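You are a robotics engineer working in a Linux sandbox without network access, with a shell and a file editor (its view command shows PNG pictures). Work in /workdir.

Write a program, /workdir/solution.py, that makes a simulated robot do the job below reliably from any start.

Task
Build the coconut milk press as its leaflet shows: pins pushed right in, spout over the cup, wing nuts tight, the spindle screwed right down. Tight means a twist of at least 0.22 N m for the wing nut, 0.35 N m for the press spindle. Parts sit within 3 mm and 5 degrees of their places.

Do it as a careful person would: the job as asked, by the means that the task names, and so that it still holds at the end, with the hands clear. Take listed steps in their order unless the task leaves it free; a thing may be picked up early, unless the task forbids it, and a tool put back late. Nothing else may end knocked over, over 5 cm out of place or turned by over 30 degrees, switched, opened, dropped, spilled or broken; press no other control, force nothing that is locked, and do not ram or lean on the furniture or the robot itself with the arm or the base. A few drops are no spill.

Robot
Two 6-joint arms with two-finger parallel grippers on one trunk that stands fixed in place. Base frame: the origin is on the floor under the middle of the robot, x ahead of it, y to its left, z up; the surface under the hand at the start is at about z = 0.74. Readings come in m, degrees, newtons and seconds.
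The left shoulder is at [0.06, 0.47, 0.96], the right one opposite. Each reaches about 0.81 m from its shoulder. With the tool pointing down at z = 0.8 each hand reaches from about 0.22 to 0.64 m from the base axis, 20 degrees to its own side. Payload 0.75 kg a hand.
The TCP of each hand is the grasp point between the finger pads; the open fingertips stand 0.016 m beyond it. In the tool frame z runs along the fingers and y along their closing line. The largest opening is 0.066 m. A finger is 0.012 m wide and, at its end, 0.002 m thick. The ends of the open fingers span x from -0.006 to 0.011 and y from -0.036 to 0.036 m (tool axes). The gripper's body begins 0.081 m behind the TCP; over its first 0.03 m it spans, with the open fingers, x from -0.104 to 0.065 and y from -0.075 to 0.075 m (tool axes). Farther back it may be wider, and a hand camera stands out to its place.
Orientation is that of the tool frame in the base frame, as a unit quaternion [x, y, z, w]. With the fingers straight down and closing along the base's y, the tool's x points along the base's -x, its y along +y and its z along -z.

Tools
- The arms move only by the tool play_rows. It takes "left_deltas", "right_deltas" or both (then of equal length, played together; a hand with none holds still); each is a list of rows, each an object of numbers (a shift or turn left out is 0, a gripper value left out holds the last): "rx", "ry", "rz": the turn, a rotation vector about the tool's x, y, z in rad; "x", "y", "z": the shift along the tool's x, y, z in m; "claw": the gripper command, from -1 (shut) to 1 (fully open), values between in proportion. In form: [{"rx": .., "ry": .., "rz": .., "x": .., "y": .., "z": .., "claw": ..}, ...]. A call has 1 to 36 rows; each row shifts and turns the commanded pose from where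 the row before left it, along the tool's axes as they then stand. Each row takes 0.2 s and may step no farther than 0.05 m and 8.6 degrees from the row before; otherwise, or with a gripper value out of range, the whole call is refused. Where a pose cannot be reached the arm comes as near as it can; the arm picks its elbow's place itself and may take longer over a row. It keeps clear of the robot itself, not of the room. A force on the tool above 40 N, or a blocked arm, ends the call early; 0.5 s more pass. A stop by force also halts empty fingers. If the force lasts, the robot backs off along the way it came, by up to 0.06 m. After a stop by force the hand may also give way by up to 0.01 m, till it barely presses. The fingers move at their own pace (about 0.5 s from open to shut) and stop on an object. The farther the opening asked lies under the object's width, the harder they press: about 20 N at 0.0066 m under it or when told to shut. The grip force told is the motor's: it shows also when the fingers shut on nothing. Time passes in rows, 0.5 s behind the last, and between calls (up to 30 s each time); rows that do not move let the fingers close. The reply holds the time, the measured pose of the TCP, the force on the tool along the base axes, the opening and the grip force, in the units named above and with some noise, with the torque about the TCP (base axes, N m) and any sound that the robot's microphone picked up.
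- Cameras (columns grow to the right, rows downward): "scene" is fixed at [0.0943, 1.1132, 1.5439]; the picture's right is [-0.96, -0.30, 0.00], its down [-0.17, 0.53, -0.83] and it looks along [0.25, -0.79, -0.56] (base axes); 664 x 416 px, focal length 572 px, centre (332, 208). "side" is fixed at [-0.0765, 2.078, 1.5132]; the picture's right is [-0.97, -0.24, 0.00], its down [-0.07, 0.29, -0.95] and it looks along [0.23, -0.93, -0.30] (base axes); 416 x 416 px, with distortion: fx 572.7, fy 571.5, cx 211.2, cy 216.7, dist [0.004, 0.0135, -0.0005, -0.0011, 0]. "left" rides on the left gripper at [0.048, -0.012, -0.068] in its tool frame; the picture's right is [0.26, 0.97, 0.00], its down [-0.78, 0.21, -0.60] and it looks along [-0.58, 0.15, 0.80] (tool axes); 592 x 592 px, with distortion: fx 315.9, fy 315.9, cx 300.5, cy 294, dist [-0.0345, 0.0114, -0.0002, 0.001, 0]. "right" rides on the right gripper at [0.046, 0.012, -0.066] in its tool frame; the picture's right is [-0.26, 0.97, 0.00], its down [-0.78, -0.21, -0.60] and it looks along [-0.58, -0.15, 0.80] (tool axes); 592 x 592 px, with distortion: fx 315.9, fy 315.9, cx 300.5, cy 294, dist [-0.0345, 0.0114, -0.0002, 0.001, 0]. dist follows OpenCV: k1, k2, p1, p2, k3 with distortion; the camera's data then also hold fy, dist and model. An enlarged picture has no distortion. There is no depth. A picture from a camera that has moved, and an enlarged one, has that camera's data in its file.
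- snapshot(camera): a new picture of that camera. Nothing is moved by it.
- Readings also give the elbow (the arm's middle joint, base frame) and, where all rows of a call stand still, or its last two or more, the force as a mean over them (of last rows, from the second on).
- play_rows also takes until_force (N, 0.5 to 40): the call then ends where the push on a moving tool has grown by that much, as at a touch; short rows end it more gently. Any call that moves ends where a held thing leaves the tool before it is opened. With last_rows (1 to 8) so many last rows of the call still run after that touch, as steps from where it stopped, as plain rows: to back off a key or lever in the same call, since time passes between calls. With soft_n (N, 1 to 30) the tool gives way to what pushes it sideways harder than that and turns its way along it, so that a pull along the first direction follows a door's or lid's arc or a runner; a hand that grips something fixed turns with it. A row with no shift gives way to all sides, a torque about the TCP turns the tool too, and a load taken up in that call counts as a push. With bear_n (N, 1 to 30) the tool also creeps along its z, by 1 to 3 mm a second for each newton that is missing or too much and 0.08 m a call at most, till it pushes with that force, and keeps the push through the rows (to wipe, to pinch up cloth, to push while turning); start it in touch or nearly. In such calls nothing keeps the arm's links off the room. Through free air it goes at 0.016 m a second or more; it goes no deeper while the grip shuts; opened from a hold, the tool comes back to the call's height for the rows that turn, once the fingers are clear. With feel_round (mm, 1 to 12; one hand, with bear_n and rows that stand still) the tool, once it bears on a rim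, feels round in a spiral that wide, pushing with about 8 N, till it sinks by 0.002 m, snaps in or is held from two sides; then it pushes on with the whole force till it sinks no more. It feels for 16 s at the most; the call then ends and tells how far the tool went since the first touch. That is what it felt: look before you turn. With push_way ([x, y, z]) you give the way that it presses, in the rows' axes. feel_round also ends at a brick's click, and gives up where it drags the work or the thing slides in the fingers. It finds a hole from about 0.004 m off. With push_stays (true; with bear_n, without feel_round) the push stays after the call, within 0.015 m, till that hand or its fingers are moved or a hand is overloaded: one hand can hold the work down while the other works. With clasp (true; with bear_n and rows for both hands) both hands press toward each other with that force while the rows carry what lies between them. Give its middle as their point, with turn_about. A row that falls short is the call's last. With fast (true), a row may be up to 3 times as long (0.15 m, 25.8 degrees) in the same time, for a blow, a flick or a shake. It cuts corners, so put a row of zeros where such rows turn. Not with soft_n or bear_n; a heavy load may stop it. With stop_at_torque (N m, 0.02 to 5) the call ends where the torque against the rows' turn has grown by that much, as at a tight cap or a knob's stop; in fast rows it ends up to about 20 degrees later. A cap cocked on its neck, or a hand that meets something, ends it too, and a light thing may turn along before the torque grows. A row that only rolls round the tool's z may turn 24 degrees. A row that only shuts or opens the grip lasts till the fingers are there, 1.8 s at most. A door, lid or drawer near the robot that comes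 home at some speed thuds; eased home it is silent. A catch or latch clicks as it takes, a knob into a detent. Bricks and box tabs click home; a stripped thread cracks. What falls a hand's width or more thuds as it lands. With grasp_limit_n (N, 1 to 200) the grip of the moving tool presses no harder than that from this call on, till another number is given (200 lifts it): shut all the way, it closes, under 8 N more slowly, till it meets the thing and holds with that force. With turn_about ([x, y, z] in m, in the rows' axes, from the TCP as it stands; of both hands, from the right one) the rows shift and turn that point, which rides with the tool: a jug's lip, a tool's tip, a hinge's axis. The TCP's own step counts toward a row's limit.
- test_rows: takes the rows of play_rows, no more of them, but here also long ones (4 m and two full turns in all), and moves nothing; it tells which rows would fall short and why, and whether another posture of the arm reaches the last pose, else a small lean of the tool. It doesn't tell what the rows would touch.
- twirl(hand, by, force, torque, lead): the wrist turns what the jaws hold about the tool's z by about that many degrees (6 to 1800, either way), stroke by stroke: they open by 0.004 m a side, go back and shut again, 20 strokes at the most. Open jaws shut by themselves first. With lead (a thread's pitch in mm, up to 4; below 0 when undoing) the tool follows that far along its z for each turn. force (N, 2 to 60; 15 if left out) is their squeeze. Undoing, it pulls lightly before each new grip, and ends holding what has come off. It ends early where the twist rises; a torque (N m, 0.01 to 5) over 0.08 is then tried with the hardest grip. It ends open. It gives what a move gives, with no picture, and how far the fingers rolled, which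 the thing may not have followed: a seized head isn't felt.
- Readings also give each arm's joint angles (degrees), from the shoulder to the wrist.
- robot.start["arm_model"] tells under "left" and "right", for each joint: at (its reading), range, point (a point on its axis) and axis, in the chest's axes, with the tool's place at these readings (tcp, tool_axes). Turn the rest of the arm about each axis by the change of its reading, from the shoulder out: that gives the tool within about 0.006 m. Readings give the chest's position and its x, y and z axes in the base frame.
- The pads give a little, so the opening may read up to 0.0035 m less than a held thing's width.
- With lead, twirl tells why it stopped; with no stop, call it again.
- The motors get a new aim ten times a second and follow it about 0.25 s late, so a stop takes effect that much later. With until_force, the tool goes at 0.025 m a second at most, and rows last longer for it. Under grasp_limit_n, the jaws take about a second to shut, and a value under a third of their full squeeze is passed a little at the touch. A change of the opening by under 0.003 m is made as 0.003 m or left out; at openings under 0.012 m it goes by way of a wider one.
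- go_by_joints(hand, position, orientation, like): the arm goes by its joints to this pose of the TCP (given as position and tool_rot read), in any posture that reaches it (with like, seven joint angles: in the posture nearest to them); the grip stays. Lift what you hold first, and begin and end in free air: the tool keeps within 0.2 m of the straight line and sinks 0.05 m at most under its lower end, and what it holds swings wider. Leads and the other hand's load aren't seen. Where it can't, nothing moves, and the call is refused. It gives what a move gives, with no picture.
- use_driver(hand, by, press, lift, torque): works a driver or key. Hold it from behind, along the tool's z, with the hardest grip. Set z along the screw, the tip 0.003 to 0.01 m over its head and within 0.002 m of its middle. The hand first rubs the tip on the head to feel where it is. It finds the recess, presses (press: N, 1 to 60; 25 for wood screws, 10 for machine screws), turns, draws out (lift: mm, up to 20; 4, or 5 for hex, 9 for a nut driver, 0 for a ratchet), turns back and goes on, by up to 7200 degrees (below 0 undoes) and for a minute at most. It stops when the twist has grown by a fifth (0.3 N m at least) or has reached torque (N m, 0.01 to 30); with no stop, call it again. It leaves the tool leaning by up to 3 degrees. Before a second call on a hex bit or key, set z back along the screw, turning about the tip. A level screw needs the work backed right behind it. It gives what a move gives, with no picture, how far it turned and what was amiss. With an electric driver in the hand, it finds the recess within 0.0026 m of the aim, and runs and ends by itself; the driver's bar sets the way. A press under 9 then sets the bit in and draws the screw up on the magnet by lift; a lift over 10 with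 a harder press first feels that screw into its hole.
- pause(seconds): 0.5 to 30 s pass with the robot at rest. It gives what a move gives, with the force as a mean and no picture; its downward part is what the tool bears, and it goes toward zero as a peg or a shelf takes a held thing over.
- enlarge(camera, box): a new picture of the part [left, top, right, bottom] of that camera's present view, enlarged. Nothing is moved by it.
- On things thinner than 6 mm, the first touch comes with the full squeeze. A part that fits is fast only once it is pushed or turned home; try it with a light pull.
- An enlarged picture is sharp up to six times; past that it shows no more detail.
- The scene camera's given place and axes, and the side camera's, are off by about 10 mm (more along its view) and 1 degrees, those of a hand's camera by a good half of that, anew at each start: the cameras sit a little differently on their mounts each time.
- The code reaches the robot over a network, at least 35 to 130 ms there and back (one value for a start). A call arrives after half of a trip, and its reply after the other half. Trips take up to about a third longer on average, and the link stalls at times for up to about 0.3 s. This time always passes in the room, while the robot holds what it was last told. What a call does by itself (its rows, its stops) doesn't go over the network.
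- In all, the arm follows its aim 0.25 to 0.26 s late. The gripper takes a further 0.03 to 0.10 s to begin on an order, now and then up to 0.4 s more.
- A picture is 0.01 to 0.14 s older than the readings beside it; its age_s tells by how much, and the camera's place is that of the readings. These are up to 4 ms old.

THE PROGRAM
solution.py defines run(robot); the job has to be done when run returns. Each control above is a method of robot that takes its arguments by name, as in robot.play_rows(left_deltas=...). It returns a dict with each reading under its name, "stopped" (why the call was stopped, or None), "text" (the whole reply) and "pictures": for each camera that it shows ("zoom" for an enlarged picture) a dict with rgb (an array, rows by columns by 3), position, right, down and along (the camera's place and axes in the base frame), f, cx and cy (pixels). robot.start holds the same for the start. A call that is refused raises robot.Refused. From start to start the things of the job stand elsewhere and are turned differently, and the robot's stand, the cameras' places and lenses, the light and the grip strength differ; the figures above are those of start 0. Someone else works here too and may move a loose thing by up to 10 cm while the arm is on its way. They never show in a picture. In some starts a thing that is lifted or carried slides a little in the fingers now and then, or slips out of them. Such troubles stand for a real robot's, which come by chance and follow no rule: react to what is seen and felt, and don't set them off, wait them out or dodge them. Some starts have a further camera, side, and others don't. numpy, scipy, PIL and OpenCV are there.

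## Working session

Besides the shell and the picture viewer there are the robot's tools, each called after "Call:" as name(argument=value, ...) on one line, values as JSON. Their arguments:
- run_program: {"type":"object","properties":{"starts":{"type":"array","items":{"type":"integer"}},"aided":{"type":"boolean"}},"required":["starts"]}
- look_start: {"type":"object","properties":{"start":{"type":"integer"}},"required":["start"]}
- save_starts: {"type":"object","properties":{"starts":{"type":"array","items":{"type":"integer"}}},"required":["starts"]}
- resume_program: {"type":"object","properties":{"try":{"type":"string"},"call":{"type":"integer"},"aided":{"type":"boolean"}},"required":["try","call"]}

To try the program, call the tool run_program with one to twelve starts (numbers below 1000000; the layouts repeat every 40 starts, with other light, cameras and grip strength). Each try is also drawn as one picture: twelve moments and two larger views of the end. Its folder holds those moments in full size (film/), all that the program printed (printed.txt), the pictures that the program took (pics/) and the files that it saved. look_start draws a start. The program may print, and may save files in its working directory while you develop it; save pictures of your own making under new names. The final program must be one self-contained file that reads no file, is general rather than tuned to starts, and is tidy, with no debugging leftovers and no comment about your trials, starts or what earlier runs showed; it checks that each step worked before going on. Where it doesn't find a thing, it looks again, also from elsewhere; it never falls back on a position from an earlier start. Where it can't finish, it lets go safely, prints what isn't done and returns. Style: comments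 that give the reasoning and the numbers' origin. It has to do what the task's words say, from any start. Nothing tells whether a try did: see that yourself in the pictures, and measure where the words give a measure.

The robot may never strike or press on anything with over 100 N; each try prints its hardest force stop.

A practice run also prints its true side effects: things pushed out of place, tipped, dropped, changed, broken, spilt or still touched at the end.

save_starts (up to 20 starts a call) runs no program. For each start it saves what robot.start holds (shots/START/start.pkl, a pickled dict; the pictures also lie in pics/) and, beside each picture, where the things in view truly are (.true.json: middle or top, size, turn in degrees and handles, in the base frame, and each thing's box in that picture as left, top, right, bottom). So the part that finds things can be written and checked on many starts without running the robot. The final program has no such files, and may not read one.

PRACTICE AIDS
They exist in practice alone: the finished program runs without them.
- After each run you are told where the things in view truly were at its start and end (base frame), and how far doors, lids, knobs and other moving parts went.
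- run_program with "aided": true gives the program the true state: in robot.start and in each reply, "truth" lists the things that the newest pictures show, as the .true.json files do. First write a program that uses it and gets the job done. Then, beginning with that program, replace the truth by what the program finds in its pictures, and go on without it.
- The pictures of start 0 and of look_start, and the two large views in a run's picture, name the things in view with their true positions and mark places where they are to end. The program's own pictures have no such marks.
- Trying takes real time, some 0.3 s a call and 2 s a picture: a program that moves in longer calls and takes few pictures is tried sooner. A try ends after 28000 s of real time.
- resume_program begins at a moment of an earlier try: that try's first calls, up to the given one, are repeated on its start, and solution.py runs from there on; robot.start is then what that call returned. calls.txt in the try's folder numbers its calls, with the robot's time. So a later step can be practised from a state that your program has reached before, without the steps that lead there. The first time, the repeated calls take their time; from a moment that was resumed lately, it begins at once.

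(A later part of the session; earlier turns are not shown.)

```bash
cd /workdir; cat src/50_rig.py src/55_eyes.py
```

```text
# ---------------------------------------------------------------- both arms in the room

MARGIN = 0.025  # room kept on the way; the arm cuts corners by less than that


class Rig:
    """Both arms, the things that they know of, and safe ways between those."""

    def __init__(self, robot):
        self.robot = robot
        self.arms = [Arm(self, name) for name in HANDS]
        self.things = [obstacle("robot's platform", -500, 175, -800, 800, 0, 840)]

    def call(self, method, **arguments):
        try:
            reply = getattr(self.robot, method)(**arguments)
        except self.robot.Refused as refusal:
            raise Trouble(f"{method} was refused: {refusal}") from None
        if method != "enlarge":
            for arm in self.arms:
                arm.read(reply)
        return reply

    def other(self, arm):
        return self.arms[arm is self.arms[0]]

    def standing(self, skip=()):
        return [t for t in self.things if t not in skip and t.anchor not in self.arms]

    def top(self, points, inset=0.0):
        """Height of the level top under each point: the table's, a board's or the base plate's."""
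        points = np.asarray(points)
        heights = np.full(points.shape[:-1], TABLE)
        for thing in self.things:
            if thing.kind in TOPS:
                low, high, height = TOPS[thing.kind]
                local = carry(inv(thing.T), points)[..., :2]
                heights[((local > low + inset) & (local < high - inset)).all(-1)] = TABLE + height
        return heights

    def room(self, balls, skip=(), arm=None):
        """The least gap, 40 mm at most, that each set of balls leaves to the table, to the standing
        things and, if an arm is named, to that arm."""
        centres, radii = balls[..., :3].reshape(-1, 3), balls[..., 3].ravel()
        gap = np.minimum(centres[:, 2] - TABLE, radii + 0.04)
        for thing in self.standing(skip):
            T = thing.T
            corners = carry(T, thing.shape.corners)
            near = np.flatnonzero(centres[:, 2] - gap < corners[:, 2].max())
            outside = np.maximum(corners.min(0) - centres[near], centres[near] - corners.max(0)).max(1)
            near = near[outside < gap[near]]
            if len(near):
                gap[near] = np.minimum(gap[near], thing.shape.gap((centres[near] - T[:3, 3]) @ T[:3, :3]))
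        if arm:
            others = arm.balls()
            others = others[others[:, 3] > 0.008]
            others = np.vstack([others, [*arm.T[:3, 3], 0.02 + arm.width / 2]])
            # The robot keeps its arms farther apart than they need to be.
            gap = np.minimum(gap, (cdist(centres, others[:, :3]) - others[:, 3]).min(1) - 0.015)
        return (gap - radii).reshape(balls.shape[:-1]).min(-1)

    def route(self, arm, goal, margin=MARGIN):
        """Corners of a way, straight in the joints, on which the arm keeps a margin."""
        start, other = arm.q, self.other(arm)
        ends = arm.chain(np.array([start, goal])).T[:, :3, 3]
        end_room = self.room(arm.balls(np.array([start, goal])), arm=other)
        if end_room[1] < 0:
            return None

        def raised(q):
            """Fifteen stops near a posture: above it, nearer the shoulder, and back along the tool."""
            T = arm.chain(q).T
            inward = unit((arm.shoulder - T[:3, 3]) * [1, 1, 0])
            ways = [up * Z + back * inward for up in (0.04, 0.09, 0.15, 0.24) for back in (0, 0.05, 0.12)]
            return arm.posture([moved(T, way) for way in ways + [-back * T[:3, 2] for back in (0.04, 0.08, 0.13)]])

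        stops = np.vstack([start, goal, raised(start), raised(goal), raised((start + goal) / 2), self.rest(arm)])
        good = np.flatnonzero(np.isfinite(strain(stops[2:]))) + 2
        firsts, lasts = good[good < 17], good[(good >= 17) & (good < 32)]
        ways = [(0, 1)] + [(0, i, 1) for i in good] + [(0, i, j, 1) for i in good for j in good if i < 17 <= j or j < 32 <= i and j >= 17]
        ways += [(0, i, len(stops) - 1, j, 1) for i in firsts for j in lasts]

        @functools.cache
        def length(i, j):
            return np.abs((stops[i] - stops[j]) * [0.5, 0.5, 0.4, 0.2, 0.2, 0.12]).sum() + 0.05

        @functools.cache
        def free(i, j):
            path = np.linspace(stops[i], stops[j], int(length(i, j) / 0.025) + 2)
            far = norm(arm.chain(path).T[:, None, :3, 3] - ends, axis=2)
            # The margin tapers off toward ends that lie nearer than that to something.
            need = np.minimum(margin, (end_room - 2 * MM + 0.15 * far).min(1))
            return np.isfinite(strain(path[1:-1])[far[1:-1, 0] > 0.05]).all() and (self.room(arm.balls(path), arm=other) >= need).all()

        for way in sorted(ways, key=lambda way: sum(map(length, way, way[1:]))):
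            if all(map(free, way, way[1:])):
                return stops[list(way)]
        return None

    def rest(self, arm):
        """The posture in which an arm is out of the other's way: high up on its own side."""
        return arm.posture(frame(-Z + 0.3 * X, Y, (0.33, 0.47 * arm.side, 1.1)))

    def travel(self, arm, goal, make_way=True):
        if arm.adrift:
            arm.take_aim()
        corners, step = self.route(arm, goal), 0.035
        if corners is None and make_way:
            self.park(self.other(arm))
            corners = self.route(arm, goal)
        if corners is None:  # slower, it cuts corners less
            corners, step = self.route(arm, goal, MARGIN / 3), 0.012
        if corners is None:
            raise Trouble(f"the {arm.name} arm has no free way")
        arm.run(*(np.linspace(a, b, 30) for a, b in zip(corners, corners[1:])), step=step)

    def park(self, arm):
        if np.abs(arm.q - self.rest(arm)).max() > 5 * DEG:
            self.travel(arm, self.rest(arm), make_way=False)


# ---------------------------------------------------------------- looking and measuring

SIGHT = unit([-0.24, 0, 0.97])  # the middle of what a hand's camera sees beside its fingers (tool axes)


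class Eyes:
    """Aims the hand cameras, calibrates the arms by them, and measures where things are."""

    def __init__(self, rig):
        self.rig = rig
        self.sightings = []  # (arm, readings, pose in the camera, covariance, spell), of the base
        self.drawn = []
        self.spell = 0       # counts the places where the base has stood

    def look(self, arm, point=None, radius=0.0):
        """An undistorted picture of the ball round a point, or of the camera's whole view."""
        whole = View(arm.lens, arm.T @ arm.mount)
        size = whole.limit[0] + 1
        middle, side = np.full(2, size / 2), size
        if point is not None:
            middle, depth = whole.project(point)
            side = np.clip(2 * radius * whole.f * norm(point - whole.eye) / depth ** 2, size / 6, size)
        corner = np.clip(middle - side / 2, 0, size - side)
        reply = self.rig.call("enlarge", camera=arm.name, box=[int(v) for v in (*corner, *(corner + side))])
        picture = reply["pictures"]["zoom"]
        # The arm may have crept on since its last reading; the picture tells where it is now.
        q = joints_for(arm.shoulder, told_place(picture) @ inv(arm.told_mount))
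        if np.abs(q - arm.q).max() < 2 * DEG:
            arm.q = q
        view = View(picture, arm.T @ arm.mount)
        view.arm, view.q = arm, arm.q
        view.blinds = arm.blinds()[:1] + self.rig.other(arm).blinds()
        return view

    def blinds(self, thing):
        """The things that may hide this one."""
        return [(t.shape, t.T, -0.3 * MM) for t in self.rig.things if t is not thing and t.kind.balls is not None]

    def unhidden(self, arm, q, things, point, radius):
        """The least share of each thing's edges near the point that the camera would see."""
        view = View(arm.lens, arm.chain(q).T @ arm.mount)
        view.blinds = arm.blinds(q)[:1] + self.rig.other(arm).blinds()
        shares = []
        for thing in things:
            points, seen = thing.shape.edges_from(carry(inv(thing.T), view.eye))
            points = carry(thing.T, points[seen])
            points = points[norm(points - point, axis=1) < radius][::3]
            shares.append(view.sees(points, blinds=self.blinds(thing)).sum() / (len(points) + 1))
        return min(shares, default=1.0)

    def watch(self, arms, point, radius, distance, slope, things=(), dislike=None):
        """Take a picture of the ball round a point, from about this distance and slope (degrees
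        over the table), with whichever arm does that best. dislike(arm, postures, directions
        toward the camera) adds to the cost of the viewpoints."""
        rig, options = self.rig, []
        slopes, headings, fars = np.array(list(itertools.product(
            np.arange(15, 90, 12) * DEG, np.arange(0, 360, 15) * DEG, (0.8, 1, 1.3, 1.7, 2.2)))).T
        toward = np.column_stack([np.cos(slopes) * np.cos(headings), np.cos(slopes) * np.sin(headings), np.sin(slopes)])
        rolls = spin(np.arange(8) * np.pi / 4, 0, 1) @ frame(SIGHT, Y)[:3, :3].T
        R = (spin(headings, 0, 1) @ spin(-np.pi / 2 - slopes, 2, 0))[:, None] @ rolls
        for arm in arms:
            T = np.tile(np.eye(4), R.shape[:2] + (1, 1))
            T[..., :3, :3] = R
            T[..., :3, 3] = (point + toward * (distance * fars)[:, None])[:, None] - R @ arm.mount[:3, 3]
            q = arm.posture(T)
            cost = (0.4 * strain(q) + np.nan_to_num(np.abs(q - arm.q) @ [0.3, 0.3, 0.2, 0.15, 0.15, 0.1])
                    + (1.5 * np.abs(np.log(fars)) + ((slopes / DEG - slope) / 30) ** 2)[:, None])
            if dislike:
                cost = cost + np.nan_to_num(dislike(arm, q, toward[:, None]))
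            # A first sieve: the fingertips, the rail's ends and the case on the gripper's back.
            outposts = np.array([[0, 0, 0, 15], [0, 70, -94, 15], [0, -70, -94, 15], [-78, 0, -127, 31]]) * MM
            cost[rig.room(placed(T, outposts), arm=rig.other(arm)) < MARGIN] = np.inf
            best = np.arange(len(q)), cost.argmin(1)  # one roll for each place of the camera
            q, cost = q[best], cost[best]
            order = [i for i in np.argsort(cost)[:100] if np.isfinite(cost[i])]
            if order:
                clear = rig.room(arm.balls(q[order]), arm=rig.other(arm)) > MARGIN
                options += [(cost[i], arm, q[i]) for i, ok in zip(order, clear) if ok]
            eye = (arm.T @ arm.mount)[:3, 3]
            if angle(point - eye, arm.T[:3, :3] @ SIGHT) + np.arctan2(radius, norm(point - eye)) < 22 * DEG:
                # It may as well stay where it is.
                cost = 1.5 * abs(np.log(norm(point - eye) / distance)) + ((90 - angle(eye - point, Z) / DEG - slope) / 30) ** 2
                options.append((cost - 0.3 + (dislike(arm, arm.q, unit(eye - point)) if dislike else 0), arm, None))
        rated = []
        for cost, arm, q in sorted(options, key=lambda o: o[0])[:60]:
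            if len(rated) >= 3 and cost > sorted(r[0] for r in rated)[0]:
                break
            rated.append((cost + 5 * (1 - self.unhidden(arm, q, things, point, radius)), arm, q))
        for _, arm, q in sorted(rated, key=lambda r: r[0])[:6]:
            if q is None or rig.route(arm, q) is not None:
                if q is not None:
                    rig.travel(arm, q)
                return self.look(arm, point, radius)
        raise Trouble("no camera can be brought to look there")

    def find_mount(self, arm):
        """The camera sits differently on its mount each time; the fingers in its picture tell how."""
        arm.grip(WIDEST)
        view = self.look(arm)
        view.C, view.blinds = arm.mount, []
        prior, fingers = Fit(np.eye(4), spread(6, 0.6)), fingers_shape(arm.opening)
        fit = refine(view, fingers, locate(view, fingers, [prior], tries=150, keep=6).T, prior, reach=8)
        if fit.score > 0.5:
            arm.mount = inv(fit.T) @ arm.mount
        arm.first_mount = arm.mount

    def sighted(self, view, fit):
        """Note where the base shows in a view, and fit the arms' errors to all such notes."""
        eye = lever(carry(fit.T, BASE.shape.middle) - view.eye)
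        cov = fit.cov + eye @ spread(0.4, 0.15) @ eye.T  # what the arm's model leaves unexplained
        self.sightings.append((view.arm, view.q, inv(view.C) @ fit.T, cov, self.spell))
        return self.calibrate()

    def calibrate(self):
        """Least squares for each arm's joint offsets, sag and camera mount, and for the places of the
        base, which lies flat on the table. Gives its last place and how ill the last note fits."""
        arms, middle = self.rig.arms, BASE.shape.middle
        # Spreads before any picture: offsets, sag for each N m, the mount after find_mount.
        spreads = np.r_[np.array([1.5, 1.5, 1.5, 3, 3, 3]) * DEG, np.array([1e-3, 0.1, 0.1, 1e-3, 0.5, 1e-3]) * DEG,
                        [0.4 * MM] * 3, [0.2 * DEG] * 3]
        spreads = np.r_[spreads, spreads, np.full(3 * (self.spell + 1), 10.0)]
        x, places = np.zeros(len(spreads)), {}
        for _ in range(7):
            for arm, own in zip(arms, x[:36].reshape(2, 18)):
                arm.offsets, arm.sag, arm.mount = own[:6], own[6:12], arm.first_mount @ pose(rot(own[15:]), own[12:15])
            information, pull = np.diag(spreads ** -2.0), -x / spreads ** 2
            for arm, q, seen, cov, spell in self.sightings:
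                chain = arm.chain(q)
                C = chain.T @ arm.mount
                T = C @ seen
                if spell not in places:
                    places[spell] = pose(rot(heading(T[:3, 0]) * Z), (*T[:2, 3], TABLE))
                miss = change(T, places[spell], middle)
                J, i, j = np.zeros((6, len(x))), 18 * arms.index(arm), 36 + 3 * spell
                joints = chain.jacobian(carry(T, middle))
                J[:, i:i + 18] = np.hstack([joints, joints * chain.load(),
                                            lever(carry(T, middle) - C[:3, 3]) @ np.kron(np.eye(2), C[:3, :3])])
                J[[0, 1, 5], [j, j + 1, j + 2]] = -1
                weight = np.linalg.inv(cov)
                misfit = miss @ weight @ miss
                weight /= 1 + misfit / 30 * (_ > 2)  # a wrong note must not bend the rest
                information += J.T @ weight @ J
                pull += J.T @ weight @ miss
            step = np.linalg.solve(information, pull)
            x[:36] += step[:36]
            for spell, T in places.items():
                dx, dy, yaw = step[36 + 3 * spell:][:3]
                places[spell] = nudged(T, np.array([dx, dy, 0, 0, 0, yaw]), carry(T, middle))
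        self.doubt = np.linalg.inv(information)
        return places[self.spell], misfit

    def camera_doubt(self, view):
        """Covariance of a view's pose, about its eye, as far as the calibration has got."""
        arm, chain = view.arm, view.arm.chain(view.q)
        joints, i = chain.jacobian(view.eye), 18 * self.rig.arms.index(arm)
        J = np.hstack([joints, joints * chain.load(), np.kron(np.eye(2), view.C[:3, :3])])
        return J @ self.doubt[i:i + 18, i:i + 18] @ J.T + spread(0.7, 0.2)


class Gauge:
    """A Kalman filter for the poses of a few things near a point, fed with pictures.

    The working arm is taken as exact, so that what is left of its error goes into the poses of the
    things that it is to reach. Each picture adds its camera's pose as a further unknown.
    """

    def __init__(self, eyes, arm, point, doubts, watched=None):
        """doubts gives a covariance for each thing, relative to its anchor; anchors come first.
        Those that aren't watched only follow the others."""
        self.eyes, self.arm, self.point, self.things = eyes, arm, point, list(doubts)
        self.scores = {thing: 0.0 for thing in watched or doubts}
        inherits = np.eye(len(doubts))
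        for i, thing in enumerate(doubts):
            while isinstance(thing := thing.anchor, Thing):
                inherits[i] += [t is thing for t in doubts]
        A = np.kron(inherits, np.eye(6)) @ block_diag(*(lever(point - thing.middle) for thing in doubts))
        self.first = self.P = A @ block_diag(*doubts.values()) @ A.T

    def take(self, view):
        to_point = lever(self.point - view.eye)
        camera = spread(0.3, 0.08) if view.arm is self.arm else spread(2, 0.4)
        P = block_diag(self.P, to_point @ camera @ to_point.T)
        for i, thing in enumerate(self.things):
            if thing not in self.scores:
                continue
            H = np.kron(np.eye(len(self.things) + 1)[i] - np.eye(len(self.things) + 1)[-1], np.eye(6))
            H = lever(thing.middle - self.point) @ H
            prior = Fit(thing.T, H @ P @ H.T)
            fit = locate(view, thing.shape, [prior], self.eyes.blinds(thing), tries=60)
            if fit.score < 0.55 * thing.kind.clarity:  # it may have moved since the last picture
                own = np.zeros_like(P)
                own[6 * i:6 * i + 6, 6 * i:6 * i + 6] = self.first[6 * i:6 * i + 6, 6 * i:6 * i + 6] * 2
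                wider = Fit(thing.T, H @ (P + own) @ H.T)
                other = locate(view, thing.shape, [wider], self.eyes.blinds(thing), tries=120, keep=5)
                if other.score > max(fit.score + 0.1, 0.55 * thing.kind.clarity):
                    P, prior, fit = P + own, wider, other
            score = fit.score / thing.kind.clarity
            print('      v%d %s %s %.2f share %.2f' % (view.n, view.arm.name, thing.name, score, fit.share), change(prior.T, fit.T, thing.shape.middle) / np.repeat([MM, DEG], 3))
            self.eyes.drawn.append((view, thing.shape, inv(view.C) @ fit.T))
            if score < 0.45:
                continue
            self.scores[thing] = max(self.scores[thing], score)
            # The shapes are true to about 0.1 mm, which blurs above all the distance got from them.
            sight = (thing.middle - view.eye) * (0.002 + 0.1 * MM / thing.shape.size)
            floor = spread(0.1, 0.1) + block_diag(np.outer(sight, sight), np.zeros((3, 3)))
            firm, firmer = np.linalg.inv(prior.cov), np.linalg.inv(fit.cov)
            soften = np.linalg.inv(np.eye(6) + (firmer - firm) @ floor)
            cov = np.linalg.inv(firm + soften @ (firmer - firm))
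            gain = P @ H.T @ firm
            steps = (gain @ cov @ soften @ firmer @ change(prior.T, fit.T, thing.shape.middle)).reshape(-1, 6)
            P = P + gain @ (cov - prior.cov) @ gain.T
            for other, T in zip(self.things, [nudged(t.T, step, self.point) for t, step in zip(self.things, steps)]):
                other.T = T
            view.C = nudged(view.C, steps[-1], self.point)
        self.P = P[:-6, :-6]

    def doubt(self, a, b, way):
        """The largest standard deviation of a's place against b's, and its direction. Along the
        direction 'way' it counts half."""
        H = np.kron([(t is a) - (t is b) for t in self.things], np.eye(6))[:3]
        H = (np.eye(3) - 0.5 * np.outer(way, way)) @ H
        values, vectors = np.linalg.eigh(H @ self.P @ H.T)
        return np.sqrt(values[-1]), vectors[:, -1]

    def narrow(self, a, b, way, radius, enough, arms):
        """Take pictures across the direction of most doubt till a's place against b's is known."""
        for _ in range(3):
            doubt, direction = self.doubt(a, b, way)
            print('     doubt %.2f' % (doubt / MM), direction)
            if doubt < enough:
                break
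            self.take(self.eyes.watch(arms, self.point, radius, 0.22 + radius, 35, [a, b],
                                      lambda arm, q, toward: 4 * (toward @ direction) ** 2 + 3 * np.maximum(toward @ way + 0.2, 0)))
        return self.doubt(a, b, way)[0]
```

```bash
cd /workdir; cat src/60_find.py
```

```text
# ---------------------------------------------------------------- finding things

# Merits of a fit: beyond doubt even from afar, and good enough in a close-up.
SURE, LIKELY = 0.72, 0.55


def colour_mask(view, colour):
    """Red paint and brass lie on opposite sides of the wood's hue, whatever the brightness."""
    if "hue" not in view.cache:
        r, g, b = cv2.GaussianBlur(view.rgb.astype(np.float32), (0, 0), 1.2).transpose(2, 0, 1) + 8
        hue = 1.3 * (r - g) / (r + g) - (g - b) / (g + b)
        view.cache["hue"] = hue - np.clip(np.median(hue), -0.06, 0.06)  # takes out a colour cast
    return view.cache["hue"] > 0.2 if colour == "red" else view.cache["hue"] < -0.12


def patches(view, colour, height):
    """Patches of a colour, largest first, as (area in square metres, place if it lies at this height)."""
    mask = cv2.morphologyEx(colour_mask(view, colour).astype(np.uint8), cv2.MORPH_CLOSE, np.ones((5, 5), np.uint8))
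    _, _, stats, centres = cv2.connectedComponentsWithStats(mask)
    places = view.on_level(centres[1:], height)
    areas = stats[1:, cv2.CC_STAT_AREA] * (view.project(places)[1] / view.f) ** 2
    return sorted(zip(areas, places), key=lambda p: -p[0])


def lying(kind, rest, yaw, place):
    """The pose of a part in one of its rests, with its middle over a place on a level top."""
    T = turn(Z, yaw) @ rest
    return moved(T, place - carry(T, kind.shape.middle) * [1, 1, 0])


class Finder:
    """Finds the base, the boards and the loose parts, wherever they are."""

    def __init__(self, rig, eyes):
        self.rig, self.eyes = rig, eyes
        self.base = None

    def first_sight(self):
        """The base is the largest red thing on the table. The arms aren't calibrated yet."""
        left, right = self.rig.arms
        for arm, y in ((left, 0.05), (right, -0.05), (left, 0.25), (right, -0.25)):
            place = np.array([0.48, y, TABLE])
            for radius in (0.5, 0.18):
                view = self.eyes.watch([arm], place, radius, 0.42, 60)
                found = [p for area, p in patches(view, "red", TABLE + 0.02) if area > 0.01 and 0.2 < p[0] < 0.8]
                if not found:
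                    break
                place = found[0] - 0.02 * Z
            else:
                priors = [Fit(lying(BASE, np.eye(4), yaw, place), spread((10, 10, 15), (3, 3, 7)))
                          for yaw in np.arange(0, 360, 20) * DEG]
                fit = locate(view, BASE.shape, priors, tries=60)
                fit = refine(view, BASE.shape, fit.T, Fit(fit.T, spread(20, 5)))
                print('first', fit.score)
                if fit.score > 0.55:
                    if not self.base:
                        self.base = Thing(BASE, fit.T)
                        self.rig.things.append(self.base)
                    self.base.T = self.eyes.sighted(view, fit)[0]
                    return
        raise Trouble("the base is nowhere to be seen")

    def calibrate(self, arm, off=3.0):
        """Look at the base, which may be so many mm off, from one more posture unlike those before."""
        eyes, base = self.eyes, self.base
        before = np.array([s[1] for s in eyes.sightings if s[0] is arm]).reshape(-1, 6)

        def dislike(_, q, toward):
            novelty = norm((q[..., None, :] - before) * [1, 1, 1, 1, 1, 0.5], axis=-1).min(-1, initial=1.4)
            return -1.5 * novelty + np.maximum(np.abs(q[..., 3]) - 1.5, 0)

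        view = eyes.watch([arm], base.middle, 0.15, 0.33, 55, [base], dislike)
        across = lever(base.middle - view.eye)
        prior = Fit(base.T, across @ eyes.camera_doubt(view) @ across.T + spread((off, off, 1), (0.3, 0.3, off / 2)))
        fit = locate(view, BASE.shape, [prior], eyes.blinds(base), tries=100, keep=4)
        fit = refine(view, BASE.shape, fit.T, Fit(fit.T, spread(20, 5)), eyes.blinds(base))
        print(arm.name, 'score %.2f' % fit.score, change(prior.T, fit.T, BASE.shape.middle) / np.repeat([MM, DEG], 3))
        if fit.score > LIKELY:
            base.T, misfit = eyes.sighted(view, fit)
        return fit.score > LIKELY

    def relocate(self, arm):
        """Find the base where it has been moved to."""
        self.eyes.spell += 1
        if not (self.calibrate(arm, 10) or self.calibrate(self.rig.other(arm), 35)):
            self.first_sight()
        for arm in self.rig.other(arm), arm:
            self.calibrate(arm)

    def grounded(self, kind, T, eye):
        """The pose T slid along the line of sight till the part lies on what is under it."""
        corners = carry(T, kind.shape.corners)
        gap = (corners[:, 2] - self.rig.top(corners, 3 * MM)).min()
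        sight = carry(T, kind.shape.middle) - eye
        return moved(T, sight * gap / -min(sight[2], -0.3 * norm(sight)))

    def pin_down(self, view, kind, T, blinds, off=3.0, turned_by=6.0, tries=30):
        """Fit a loose thing near the pose T, which is so many mm and degrees in doubt. Parts may
        lean on the edge of a board, so their tilt is left open too."""
        shape, lean = kind.shape, 6.0 if kind in PARTS else 0.4
        for again in (False, True):
            prior = Fit(T, spread((off, off, 2 if again else 4), (lean, lean, turned_by)))
            fit = refine(view, shape, T, prior, blinds, 4) if again else locate(view, shape, [prior], blinds, tries)
            T = self.grounded(kind, fit.T, view.eye) if kind in PARTS else pose(rot(heading(fit.T[:3, 0]) * Z), (*fit.T[:2, 3], TABLE))
        if kind not in PARTS:
            fit.T = T
        if kind.colour:  # edges alone are too little to go by
            inside = carry(fit.T, kind.paint)
            u, v = np.round(view.project(inside[view.sees(inside, blinds=blinds)])[0]).astype(int).T
            fit.score *= min(1, 0.5 + colour_mask(view, kind.colour)[v, u].sum() / (len(u) + 0.1))
        fit.eye, fit.score = view.eye, fit.score / kind.clarity
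        return fit

    def hits(self, view, kind, rests, places, reach):
        """Coarse search: each rest at each yaw is slid over the picture round each place.
        Gives the best response and pose for each place and rest."""
        shape, hits = kind.shape, []
        for place in places:
            zoom = view.f / view.project(place)[1]
            level = int(np.clip(np.log2(shape.size * zoom / 14), 0, 3))
            half = np.full(2, min(int(reach * zoom / 2 ** level) + 1, view.SLIDE))
            for rest in rests:
                period = 360 // len(kind.symmetries) if abs(rest[2, 2]) > 0.99 else 360
                best = (0, None)
                yaws = np.arange(0, period, 15 if shape.size < 0.05 or period < 20 else 7.5)
                for yaw in (np.arange(-30, 31, 5) if kind is LEAFLET else yaws) * DEG:  # that faces the robot
                    T = lying(kind, rest, yaw, place)
                    trace = Trace(view, shape, T, None, 80)
                    if trace.share > 0.3 and len(trace) > 12:
                        response = view.slide(trace.uv, trace.normals, level, half)
                        if response.max() > best[0]:
                            middle = carry(T, shape.middle)
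                            step = (np.array(np.unravel_index(response.argmax(), response.shape))[::-1] - half) * 2 ** level
                            best = response.max(), moved(T, view.on_level(view.project(middle)[0] + step, middle[2]) - middle)
                if best[0]:
                    hits.append(best)
        return sorted(hits, key=lambda hit: -hit[0])

    def guesses(self, view, kind, thorough, near=None):
        """Likely poses of a kind in a view, or only near a place. Unless the search is thorough,
        only the usual rests are tried, and only where the kind's colour shows."""
        size = kind.shape.size
        reach = float(np.clip(0.9 * size, 0.03, 0.06))
        if near is not None:
            places, reach = np.array([near]), 0.015
        elif kind.colour and not thorough:
            places = [p for area, p in patches(view, kind.colour, TABLE + 0.012) if 0.06 < area / size ** 2 < 4]
            places, reach = np.reshape(places, (-1, 3)), min(0.5 * size, 0.04)
        else:
            places = np.array([(x, y, TABLE) for x in np.arange(0.24, 0.92, 1.4 * reach) for y in np.arange(-0.7, 0.7, 1.4 * reach)])
        leaflet = [(t.shape, t.T, -5 * MM) for t in self.found(LEAFLET)]
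        places = places[view.sees(places + 0.01 * Z, blinds=leaflet) & (places[:, 0] > (0.6 if kind is LEAFLET else 0.2))]
        rests = [np.eye(4)]
        if kind in PARTS:
            places[:, 2] = self.rig.top(places)
            heights = np.array([carry(rest, kind.weight)[2] for rest in kind.rests])
            if thorough or not kind.stands:
                rests = [r for r, height in zip(kind.rests, heights) if thorough or height < 1.6 * heights.min()]
        if kind is POST:  # it stands only in a holder
            rests = [rest for rest in rests if abs(rest[2, 2]) < 0.5]
        poses = [T for _, T in self.hits(view, kind, rests, places, reach) if not self.taken(kind, T, view.eye)]
        poses = poses[:4 * kind.count + 2 * len(rests)]
        for board in self.found(FRAME_BOARD):
            for holder in HOLDERS.get(kind, []):
                fits = [refine(view, kind.shape, board.T @ T, Fit(board.T @ T, spread(3, (1, 1, 4))), reach=10) for T in holder]
                poses += [fit.T for fit in sorted(fits, key=lambda fit: -fit.score)[:2] if fit.score > 0.3]
        return poses

    def found(self, kind):
        return [t for t in self.rig.things if t.kind is kind]

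    def taken(self, kind, T, eye):
        """Whether a thing so placed would be in a known one, or is just that one seen amiss."""
        if kind not in PARTS:
            return any(norm(t.middle - carry(T, kind.shape.middle)) < 0.18 for t in self.rig.things if t.kind in TOPS)
        points = carry(T, 0.8 * kind.balls[:, :3] + 0.2 * kind.shape.middle)
        covered = np.zeros(len(points), bool)
        for thing in self.rig.things:
            if thing.kind in (*PARTS, LEAFLET) and norm(thing.middle - points[0]) < 2 * kind.shape.size + thing.shape.size + 0.1:
                back = inv(thing.T)
                if (thing.shape.gap(carry(back, points)) < -1.5 * MM).mean() > 0.15:
                    return True
                covered |= thing.shape.hides(carry(back, eye), carry(back, points + 0.03 * unit(points - eye)), 1.5 * MM)
        return covered.mean() > 0.6

    def leads(self, view, kind, thorough, near=None):
        """Fits of a kind in a view, the best first."""
        blinds = self.eyes.blinds(None)
        fits = [self.pin_down(view, kind, T, blinds, 3 + 20 * kind.shape.size) for T in self.guesses(view, kind, thorough, near)]
        return sorted((fit for fit in fits if fit.share > 0.5), key=lambda fit: -fit.merit)

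    def close_up(self, kind, T, arms=None):
        """Look closely at where a part is thought to be; gives the best fit there."""
        guess = Thing(kind, T)
        view = self.eyes.watch(arms or self.rig.arms, guess.middle, guess.shape.size + 0.02, 0.17 + guess.shape.size, 60, [guess])
        fits = [self.pin_down(view, kind, T, self.eyes.blinds(None), 4, tries=60)]
        if fits[0].merit < SURE or kind is NUT:  # a nut's rests look alike from afar
            fits += self.leads(view, kind, not kind.stands, guess.middle)[:1]
        return max(fits, key=lambda fit: fit.merit)

    def search(self, views, kind, thorough=False):
        """Add what is missing of a kind to the known things, if the views show it."""
        def adopt(fit):
            if self.missing([kind]) and not self.taken(kind, fit.T, fit.eye):
                self.rig.things.append(Thing(kind, fit.T))

        leads = []
        for view in views:
            if self.missing([kind]):
                t0 = time.time()
                leads += (new := self.leads(view, kind, thorough))
                print(kind.name, '%.1fs' % (time.time() - t0), [(round(float(f.merit), 2), (carry(f.T, kind.shape.middle) * 1e3).astype(int).tolist()) for f in new[:4]])
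                for fit in new:
                    if fit.merit > SURE:
                        adopt(fit)
        tried = []
        for fit in sorted(leads, key=lambda fit: -fit.merit):
            middle = carry(fit.T, kind.shape.middle)
            if (self.missing([kind]) and fit.merit > 0.45 and len(tried) <= kind.count
                    and all(norm(middle - p) > 0.02 for p in tried) and not self.taken(kind, fit.T, fit.eye)):
                tried.append(middle)
                with contextlib.suppress(Trouble):  # with no closer look, the one from afar has to do
                    fit = self.close_up(kind, fit.T) if kind in PARTS else fit
                print('  close', kind.name, round(fit.merit, 2))
                if fit.merit > LIKELY:
                    adopt(fit)

    def missing(self, kinds):
        return [kind for kind in kinds if len(self.found(kind)) < kind.count]

    def tour(self, places, radius, slope):
        views = []
        for x, y in places:
            with contextlib.suppress(Trouble):  # the other places' pictures overlap this one's
                views.append(self.eyes.watch([self.rig.arms[int(y < 0)]], np.array([x, y, TABLE]), radius, 0.5, slope))
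        return views

    def find(self, kinds, near=None):
        """Search the table, ever more closely and from other sides, till all of these kinds are found."""
        fine = [(0.36, 0.42), (0.62, 0.42), (0.6, 0.18), (0.36, 0.16), (0.36, -0.12), (0.6, -0.14), (0.6, -0.4), (0.36, -0.4)]
        rounds = [([(0.47, 0.32), (0.47, -0.27)], 0.26, 65, False), (fine, 0.18, 75, False), ([], 0, 0, True), (fine, 0.18, 50, True)]
        if near is not None:
            rounds.insert(0, ([near[:2]], 0.16, 70, True))
        views = []
        for places, radius, slope, thorough in rounds:
            if self.missing(kinds):
                views = self.tour(places, radius, slope) or views
                for kind in kinds:
                    self.search(views, kind, thorough)
        return not self.missing(kinds)

    def find_again(self, thing):
        """Look for a thing that has been moved or dropped, first round where it was."""
        if thing is self.base:
            return self.relocate(next(arm for arm in self.rig.arms if not arm.held))
        if thing in self.rig.things:
            self.rig.things.remove(thing)
        self.find([thing.kind], thing.middle)

    def survey(self):
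        """Calibrate the arms and find everything. Till then the arms keep above the tallest part
        (a post on its board) and above the leaflet, which stands at the back."""
        rig = self.rig
        unknown = [obstacle("table's load", 180, 1000, -900, 900, 0, 920), obstacle("table's back", 620, 1000, -900, 900, 0, 1010)]
        rig.things += unknown
        try:
            self.look_round()
        finally:
            rig.things.remove(unknown[0])
            if self.found(LEAFLET):
                rig.things.remove(unknown[1])

    def look_round(self):
        rig = self.rig
        for arm in rig.arms:
            self.eyes.find_mount(arm)
        self.first_sight()
        for arm in rig.arms * 4:
            self.calibrate(arm)
        for arm in rig.arms:
            if self.missing([LEAFLET]):
                self.search([self.eyes.watch([arm], np.array([0.78, self.base.middle[1], 0.87]), 0.3, 0.6, 45)], LEAFLET)
        self.find((FRAME_BOARD, BASKET_BOARD, *PARTS))
```

```bash
cd /workdir; cat src/70_plan.py; cat src/80_tow.py
```

```text
# ---------------------------------------------------------------- choosing holds

HOVER = 0.045  # the open hand waits this far behind a hold, where its camera sees the part
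TWIST = 60 * DEG  # a thread is turned so far before it is let go: twice what it takes to catch


class Seat:
    """A place in the press. place() gives the part's pose there, and any of so many turns about
    its z will do. It goes in along 'way', with its point 'tip' first (part's frame, mm), for the
    last 'depth' mm. The guides are the things that it has to meet; it stays with the first.
    It is pushed with 'force' (N) at most, and wriggled in circles of 'wriggle' mm if it sticks.
    From there a part with a thread is screwed down by 'travel' mm."""

    def __init__(self, name, kind, place, guides, depth, turns=None, tip=(0, 0, 0), way=-Z, radius=0.05,
                 force=6.0, wriggle=1.0, travel=0.0):
        self.name, self.kind, self.place, self.guides = name, kind, place, guides
        self.depth, self.tip, self.way, self.radius = depth * MM, np.array(tip) * MM, way, radius
        self.force, self.wriggle, self.travel = force, wriggle * MM, travel * MM
        self.turns = kind.symmetries if turns is None else np.array([turn(Z, 2 * np.pi * k / turns) for k in range(turns)])

    @property
    def inward(self):
        return self.place()[:3, :3] @ self.way

    def variant(self, T):
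        """The allowed turn that comes nearest to the pose T."""
        return min(self.turns, key=lambda S: norm(change(self.place() @ S, T)[3:]))

    def short(self, thing):
        """How far a part still has to go."""
        return (carry(self.place(), self.tip) - carry(thing.T, self.tip)) @ self.inward


class Spot:
    """Poses of a part (n, 4, 4) at which a hand is to take or leave it, with the way that the part
    comes out from there. Tells what each bite costs there, for either arm."""

    def __init__(self, rig, thing, poses, out=0.03 * Z, twist=0.0):
        self.rig, self.thing, self.poses, self.out, self.twist = rig, thing, poses, out, twist

    def stations(self, G):
        """The tool's poses on the way to and from the holds G: with the part, then without."""
        turned_on = [around(G, self.poses[0][:3, 3], -Z * a) for a in np.linspace(0, self.twist, 4)[1:] if a]
        last = turned_on[-1] if turned_on else G
        return np.stack([moved(G, self.out), G, *turned_on, last @ shift(z=-0.4 * HOVER), last @ shift(z=-HOVER)], -3)

    def bounds(self, arm, grips):
        """The cost of reach alone, for each pose (rows) and grip (columns)."""
        q = arm.posture(self.stations(self.poses[:, None] @ grips), rough=True)
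        jumps = np.nan_to_num(np.abs(np.diff(q, axis=-2))).max((-1, -2)) > np.pi  # past a joint's stop
        return np.where(jumps, np.inf, strain(q).max(-1) + 0.15 * np.nan_to_num(np.abs(q[..., 1, 3])))

    def best(self, arm, grip, opening, bounds):
        """The least whole cost of a grip, and the pose that it belongs to."""
        order = [i for i in np.argsort(bounds)[:8] if np.isfinite(bounds[i])]
        if not order:
            return np.inf, None
        T = self.stations(self.poses[order] @ grip)
        balls = np.concatenate([arm.chain(arm.posture(T, rough=True)).balls(), placed(T, hand_balls(opening))], -2)
        stout = balls[0, 0, :, 3] > 14 * MM  # the hand's body needs more room than its fingers
        fingers, body = (self.rig.room(balls[:, :, part], skip=[self.thing]).min(1) for part in (~stout, stout))
        tight = np.clip(1 - fingers / (8 * MM), 0, 1) ** 2 + 2 * np.clip(1 - body / (18 * MM), 0, 1) ** 2
        cost = np.where((fingers > 0.5 * MM) & (body > 2 * MM), bounds[order] + tight, np.inf)
        return cost.min(), self.poses[order[cost.argmin()]] if np.isfinite(cost.min()) else None


class Plan:
    """Take a part, which lies at the pose 'start', with this arm and bite, and leave it at 'end'."""

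    def __init__(self, cost, arm=None, bite=None, start=None, end=None):
        self.cost, self.arm, self.bite, self.start, self.end = cost, arm, bite, start, end


class Planner:
    def __init__(self, rig):
        self.rig = rig

    def source(self, thing, T=None):
        """Where a part is taken from. One that stands in a hole comes out along its axis."""
        T, out = thing.T if T is None else T, 0.03 * Z
        if thing.kind in (POST, SPINDLE, PLUNGER) and T[2, 2] > 0.9:
            sunk = self.rig.room(placed(T, np.array([[0, 0, z, 0] for z in np.arange(5, 70, 5) * MM])), skip=[thing])
            out = T[:3, 2] * (0.075 if sunk < 0.015 else 0.03)
        return Spot(self.rig, thing, T @ thing.kind.symmetries, out)

    def target(self, thing, seat):
        return Spot(self.rig, thing, seat.place() @ seat.turns, -seat.inward * (seat.depth + 0.014), TWIST * bool(seat.travel))

    def move(self, source, target, arms=None, bites=None, limit=np.inf):
        """The cheapest way to take a part from one Spot to another in one hold."""
        bites = bites or source.thing.kind.bites
        grips, penalties = np.array([b.G for b in bites]), np.array([b.penalty for b in bites])
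        plan = Plan(limit)
        for arm in arms or self.rig.arms:
            here, there = source.bounds(arm, grips), target.bounds(arm, grips)
            least = here.min(0) + there.min(0) + penalties
            for i in np.argsort(least):
                if least[i] >= plan.cost:
                    break
                first, start = source.best(arm, grips[i], bites[i].opening, here[:, i])
                if first + there[:, i].min() + penalties[i] < plan.cost:
                    second, end = target.best(arm, grips[i], bites[i].opening, there[:, i])
                    if first + second + penalties[i] < plan.cost:
                        plan = Plan(first + second + penalties[i], arm, bites[i], start, end)
        return plan

    def onward(self, arm, spot, extra=0.0):
        """The best of a Spot's poses for the part that an arm holds already; None if none will do."""
        grip = inv(arm.held.local)
        return spot.best(arm, grip, arm.bite.opening, spot.bounds(arm, grip[None])[:, 0] + extra)[1]

    def aside(self, arm):
        """A pose in which a held part can be put down: one that it rests in, or else as it hangs."""
        thing = arm.held
        hanging = pose(thing.T[:3, :3])
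        for rests in (None, [moved(hanging, -carry(hanging, thing.shape.corners)[:, 2].min() * Z)]):
            poses = np.array([T @ S for T, S in zip(self.free_places(thing, rests=rests), itertools.cycle(thing.kind.symmetries))])
            if len(poses):
                extra = norm(poses[:, :3, 3] - thing.T[:3, 3], axis=1) + (poses @ inv(thing.local))[:, 2, 2]
                if (T := self.onward(arm, Spot(self.rig, thing, poses), extra)) is not None:
                    return T
        raise Trouble(f"there is no room to put the {thing.name} down")

    def usable(self, spot):
        """For each arm, the bites that work at a Spot, and what they cost."""
        bites = spot.thing.kind.bites
        usable = {}
        for arm in self.rig.arms:
            bounds = spot.bounds(arm, np.array([b.G for b in bites]))
            costs = [spot.best(arm, b.G, b.opening, bounds[:, i])[0] + b.penalty for i, b in enumerate(bites)]
            usable[arm] = [(costs[i], bites[i]) for i in np.argsort(costs)[:40] if np.isfinite(costs[i])]
        return usable

    def free_places(self, thing, keep_off=None, rests=None):
        """Poses in which a part can be put down: flat on one top, and well clear of the rest.
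        The table is sure to be there only between the boards' outer edges."""
        rig, kind = self.rig, thing.kind
        corners = np.vstack([carry(t.T, t.shape.corners) for t in rig.things if t.kind in TOPS])
        heights = np.array([carry(rest, kind.weight)[2] for rest in kind.rests])
        if not rests:
            rests = kind.rests[:1] if kind.stands and kind is not POST else [r for r, h in zip(kind.rests, heights) if h < 1.1 * heights.min()]
        rim = (kind.shape.size + 0.01) * np.array([level(a) for a in np.arange(12) * np.pi / 6] + [0 * X])
        places = []
        for x, y in itertools.product(*(np.arange(a, b, 0.03) for a, b in zip(corners.min(0)[:2], corners.max(0)[:2]))):
            tops = rig.top([x, y, 0] + rim)
            ball = np.array([[x, y, tops[0] + kind.shape.size + 0.02, kind.shape.size + 0.015]])
            low = np.column_stack([[x, y, tops[0] + 0.004] + rim * 1.3, np.zeros(len(rim))])
            if np.ptp(tops) == 0 and rig.room(np.vstack([ball, low]), skip=[thing]) > 0.003 and not (keep_off and keep_off(np.array([x, y, 0]))):
                places.append(np.array([x, y, tops[0]]))
        random = np.random.default_rng(0)
        return [lying(kind, rests[random.integers(len(rests))], random.uniform(0, 2 * np.pi), places[random.integers(len(places))])
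                for _ in range(400 if places else 0)]

    def detour(self, source, target=None, keep_off=None):
        """Where no one hold will do: the cheapest way to put the part down so that it can be taken
        anew to the target. With no target, any easy place nearby will do."""
        thing = source.thing
        ends = [self.usable(spot) for spot in (source, target) if spot]
        rated = []
        for T in self.free_places(thing, keep_off):
            spot = self.source(thing, T)
            costs = [min([np.min(spot.bounds(arm, np.array([b.G for _, b in usable])).min(0) + [c for c, _ in usable])
                          for arm, usable in end.items() if usable], default=np.inf) for end in ends]
            rated.append((sum(costs) + norm(T[:3, 3] - thing.T[:3, 3]) + norm(T[:3, 3] - (target or source).poses[0][:3, 3]), spot))
        best = Plan(np.inf)
        for least, spot in sorted(rated, key=lambda r: r[0])[:25]:
            if least < best.cost + 0.5:
                plan = self.move(source, spot, bites=[b for usable in ends[0].values() for _, b in usable])
                if plan.arm and target:
                    plan.cost += self.move(spot, target, bites=[b for usable in ends[1].values() for _, b in usable]).cost
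                best = min(best, plan, key=lambda p: p.cost)
        return best


# ---------------------------------------------------------------- bringing the base within reach

GYRATION = 0.11    # how the base's friction is spread about its middle: measured by pulling at a socket
EASY_REACH = 0.52  # level distance from a shoulder up to which the hand turns freely over the press


class Tower:
    """The nuts and the spindle have to be turned from above, which the arms can do only near the
    robot. So the empty base is first slid nearer, between the boards."""

    def __init__(self, rig, hands, planner):
        self.rig, self.hands, self.planner = rig, hands, planner
        self.base = hands.finder.base
        self.fixed = []  # parts that no hold gets out of the way
        corners = rectangle(-130, 66, -102, 102) * MM
        self.rim = np.array([[*(a + (b - a) * t), 0.004] for a, b in zip(corners, np.roll(corners, -1, 0)) for t in np.arange(16) / 16])

    def awkwardness(self, T):
        screws = carry(T, np.array([[0, y, 0] for y in (-POST_Y, 0, POST_Y)]) * MM)
        far = np.min([norm((screws - arm.shoulder)[:, :2], axis=1) for arm in self.rig.arms], 0)
        return ((np.maximum(far - EASY_REACH, 0) / 0.025) ** 2).sum() + (heading(T[:3, 0]) / (40 * DEG)) ** 4

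    def course(self, handle, way):
        """The base's poses while one of its points is drawn along a straight way."""
        poses = [self.base.T]
        n = int(norm(way) / 0.015) + 1
        for _ in range(n):
            at = carry(poses[-1], handle)
            arm = (at - carry(poses[-1], -0.025 * X)) * [1, 1, 0]
            poses.append(nudged(poses[-1], np.r_[way, cross(arm, way) / (GYRATION ** 2 + arm @ arm)] / n, at))
        return np.array(poses)

    def in_the_way(self, poses):
        """The things that the base would come near."""
        points = placed(poses[1:], np.column_stack([self.rim, np.zeros(len(self.rim))]))[..., :3].reshape(-1, 3)
        now = carry(self.base.T, self.rim)
        near = []
        for thing in self.rig.standing([self.base]):
            if norm(thing.middle - self.base.middle) < thing.shape.size + 0.35:
                before, after = (thing.shape.gap(carry(inv(thing.T), np.vstack([p, p + 0.008 * Z]))).min() for p in (now, points))
                if after < min(0.008, before - 0.001):
                    near.append(thing)
        return near

    def choose(self):
        """The best pull as (cost, bite, way, poses, parts to clear away first), or None."""
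        rig, base = self.rig, self.base
        boards = [carry(t.T, t.shape.corners)[:, 0].min() for t in rig.things if t.kind in (FRAME_BOARD, BASKET_BOARD)]
        # The table reaches at least as far as the boards do, and the pins need room in front.
        nearest = max(min(boards, default=0.37) + 0.05, 0.375)
        spot = Spot(rig, base, base.T[None], 0 * Z)
        handles = {}
        for arm, usable in self.planner.usable(spot).items():
            for cost, bite in usable:
                handles.setdefault(tuple(bite.centre), (cost, arm, bite))
        options = []
        for (cost, arm, bite), dx, dy in itertools.product(handles.values(), np.arange(-0.21, 0.01, 0.015), np.arange(-0.105, 0.11, 0.015)):
            poses = self.course(bite.centre, way := np.array([dx, dy, 0]))
            if poses[-1][0, 3] > nearest:
                options.append((self.awkwardness(poses[-1]) + 0.3 * cost + 3 * norm(way), arm, bite, poses))
        best = (self.awkwardness(base.T) - 0.4, None, None, None, [])
        for cost, arm, bite, poses in sorted(options, key=lambda o: o[0])[:600]:
            if cost >= best[0]:
                break
            near = self.in_the_way(poses)
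            if all(t.kind in PARTS and t not in self.fixed for t in near) and cost + len(near) < best[0] and np.isfinite(strain(arm.posture(poses @ bite.G))).all():
                best = (cost + len(near), arm, bite, poses, near)
        return best[1:]

    def pull(self, arm, bite, poses):
        hands, base = self.hands, self.base
        hands.close_on(Plan(0, arm, bite, base.T), base)
        end = poses[-1] @ inv(base.T) @ arm.T
        # The soft arm trails by some 50 mm under the friction, so the command has to lead by as much.
        # Led 10 mm upward too, it takes about a quarter of the base's weight off the table.
        lead = 0.01 * Z
        with contextlib.suppress(Trouble):  # if the robot calls the arm blocked, this pull is over
            arm.line(moved(arm.T, lead))
            arm.line(moved(end, lead), step=0.008)
            for _ in range(6):
                behind = (end - arm.T)[:3, 3] * [1, 1, 0]
                print('   behind', behind / MM, arm.force, arm.T[2, 3] - end[2, 3])
                step = behind * min(0.8, 0.025 / norm(behind))
                if norm(behind) < 6 * MM or norm(arm.force) > 30 or norm(lead + behind) > 0.075:
                    break
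                arm.trace([moved(end, lead + step * t) for t in (0.2, 0.4, 0.6, 0.8, 1)])
                lead += step
        arm.relax()
        arm.tried = None
        base.T = moved(poses[-1], (arm.T - end)[:3, 3] * [1, 1, 0])
        arm.grip(bite.opening * MM)
        arm.line(arm.T @ shift(z=-HOVER), step=0.012)
```

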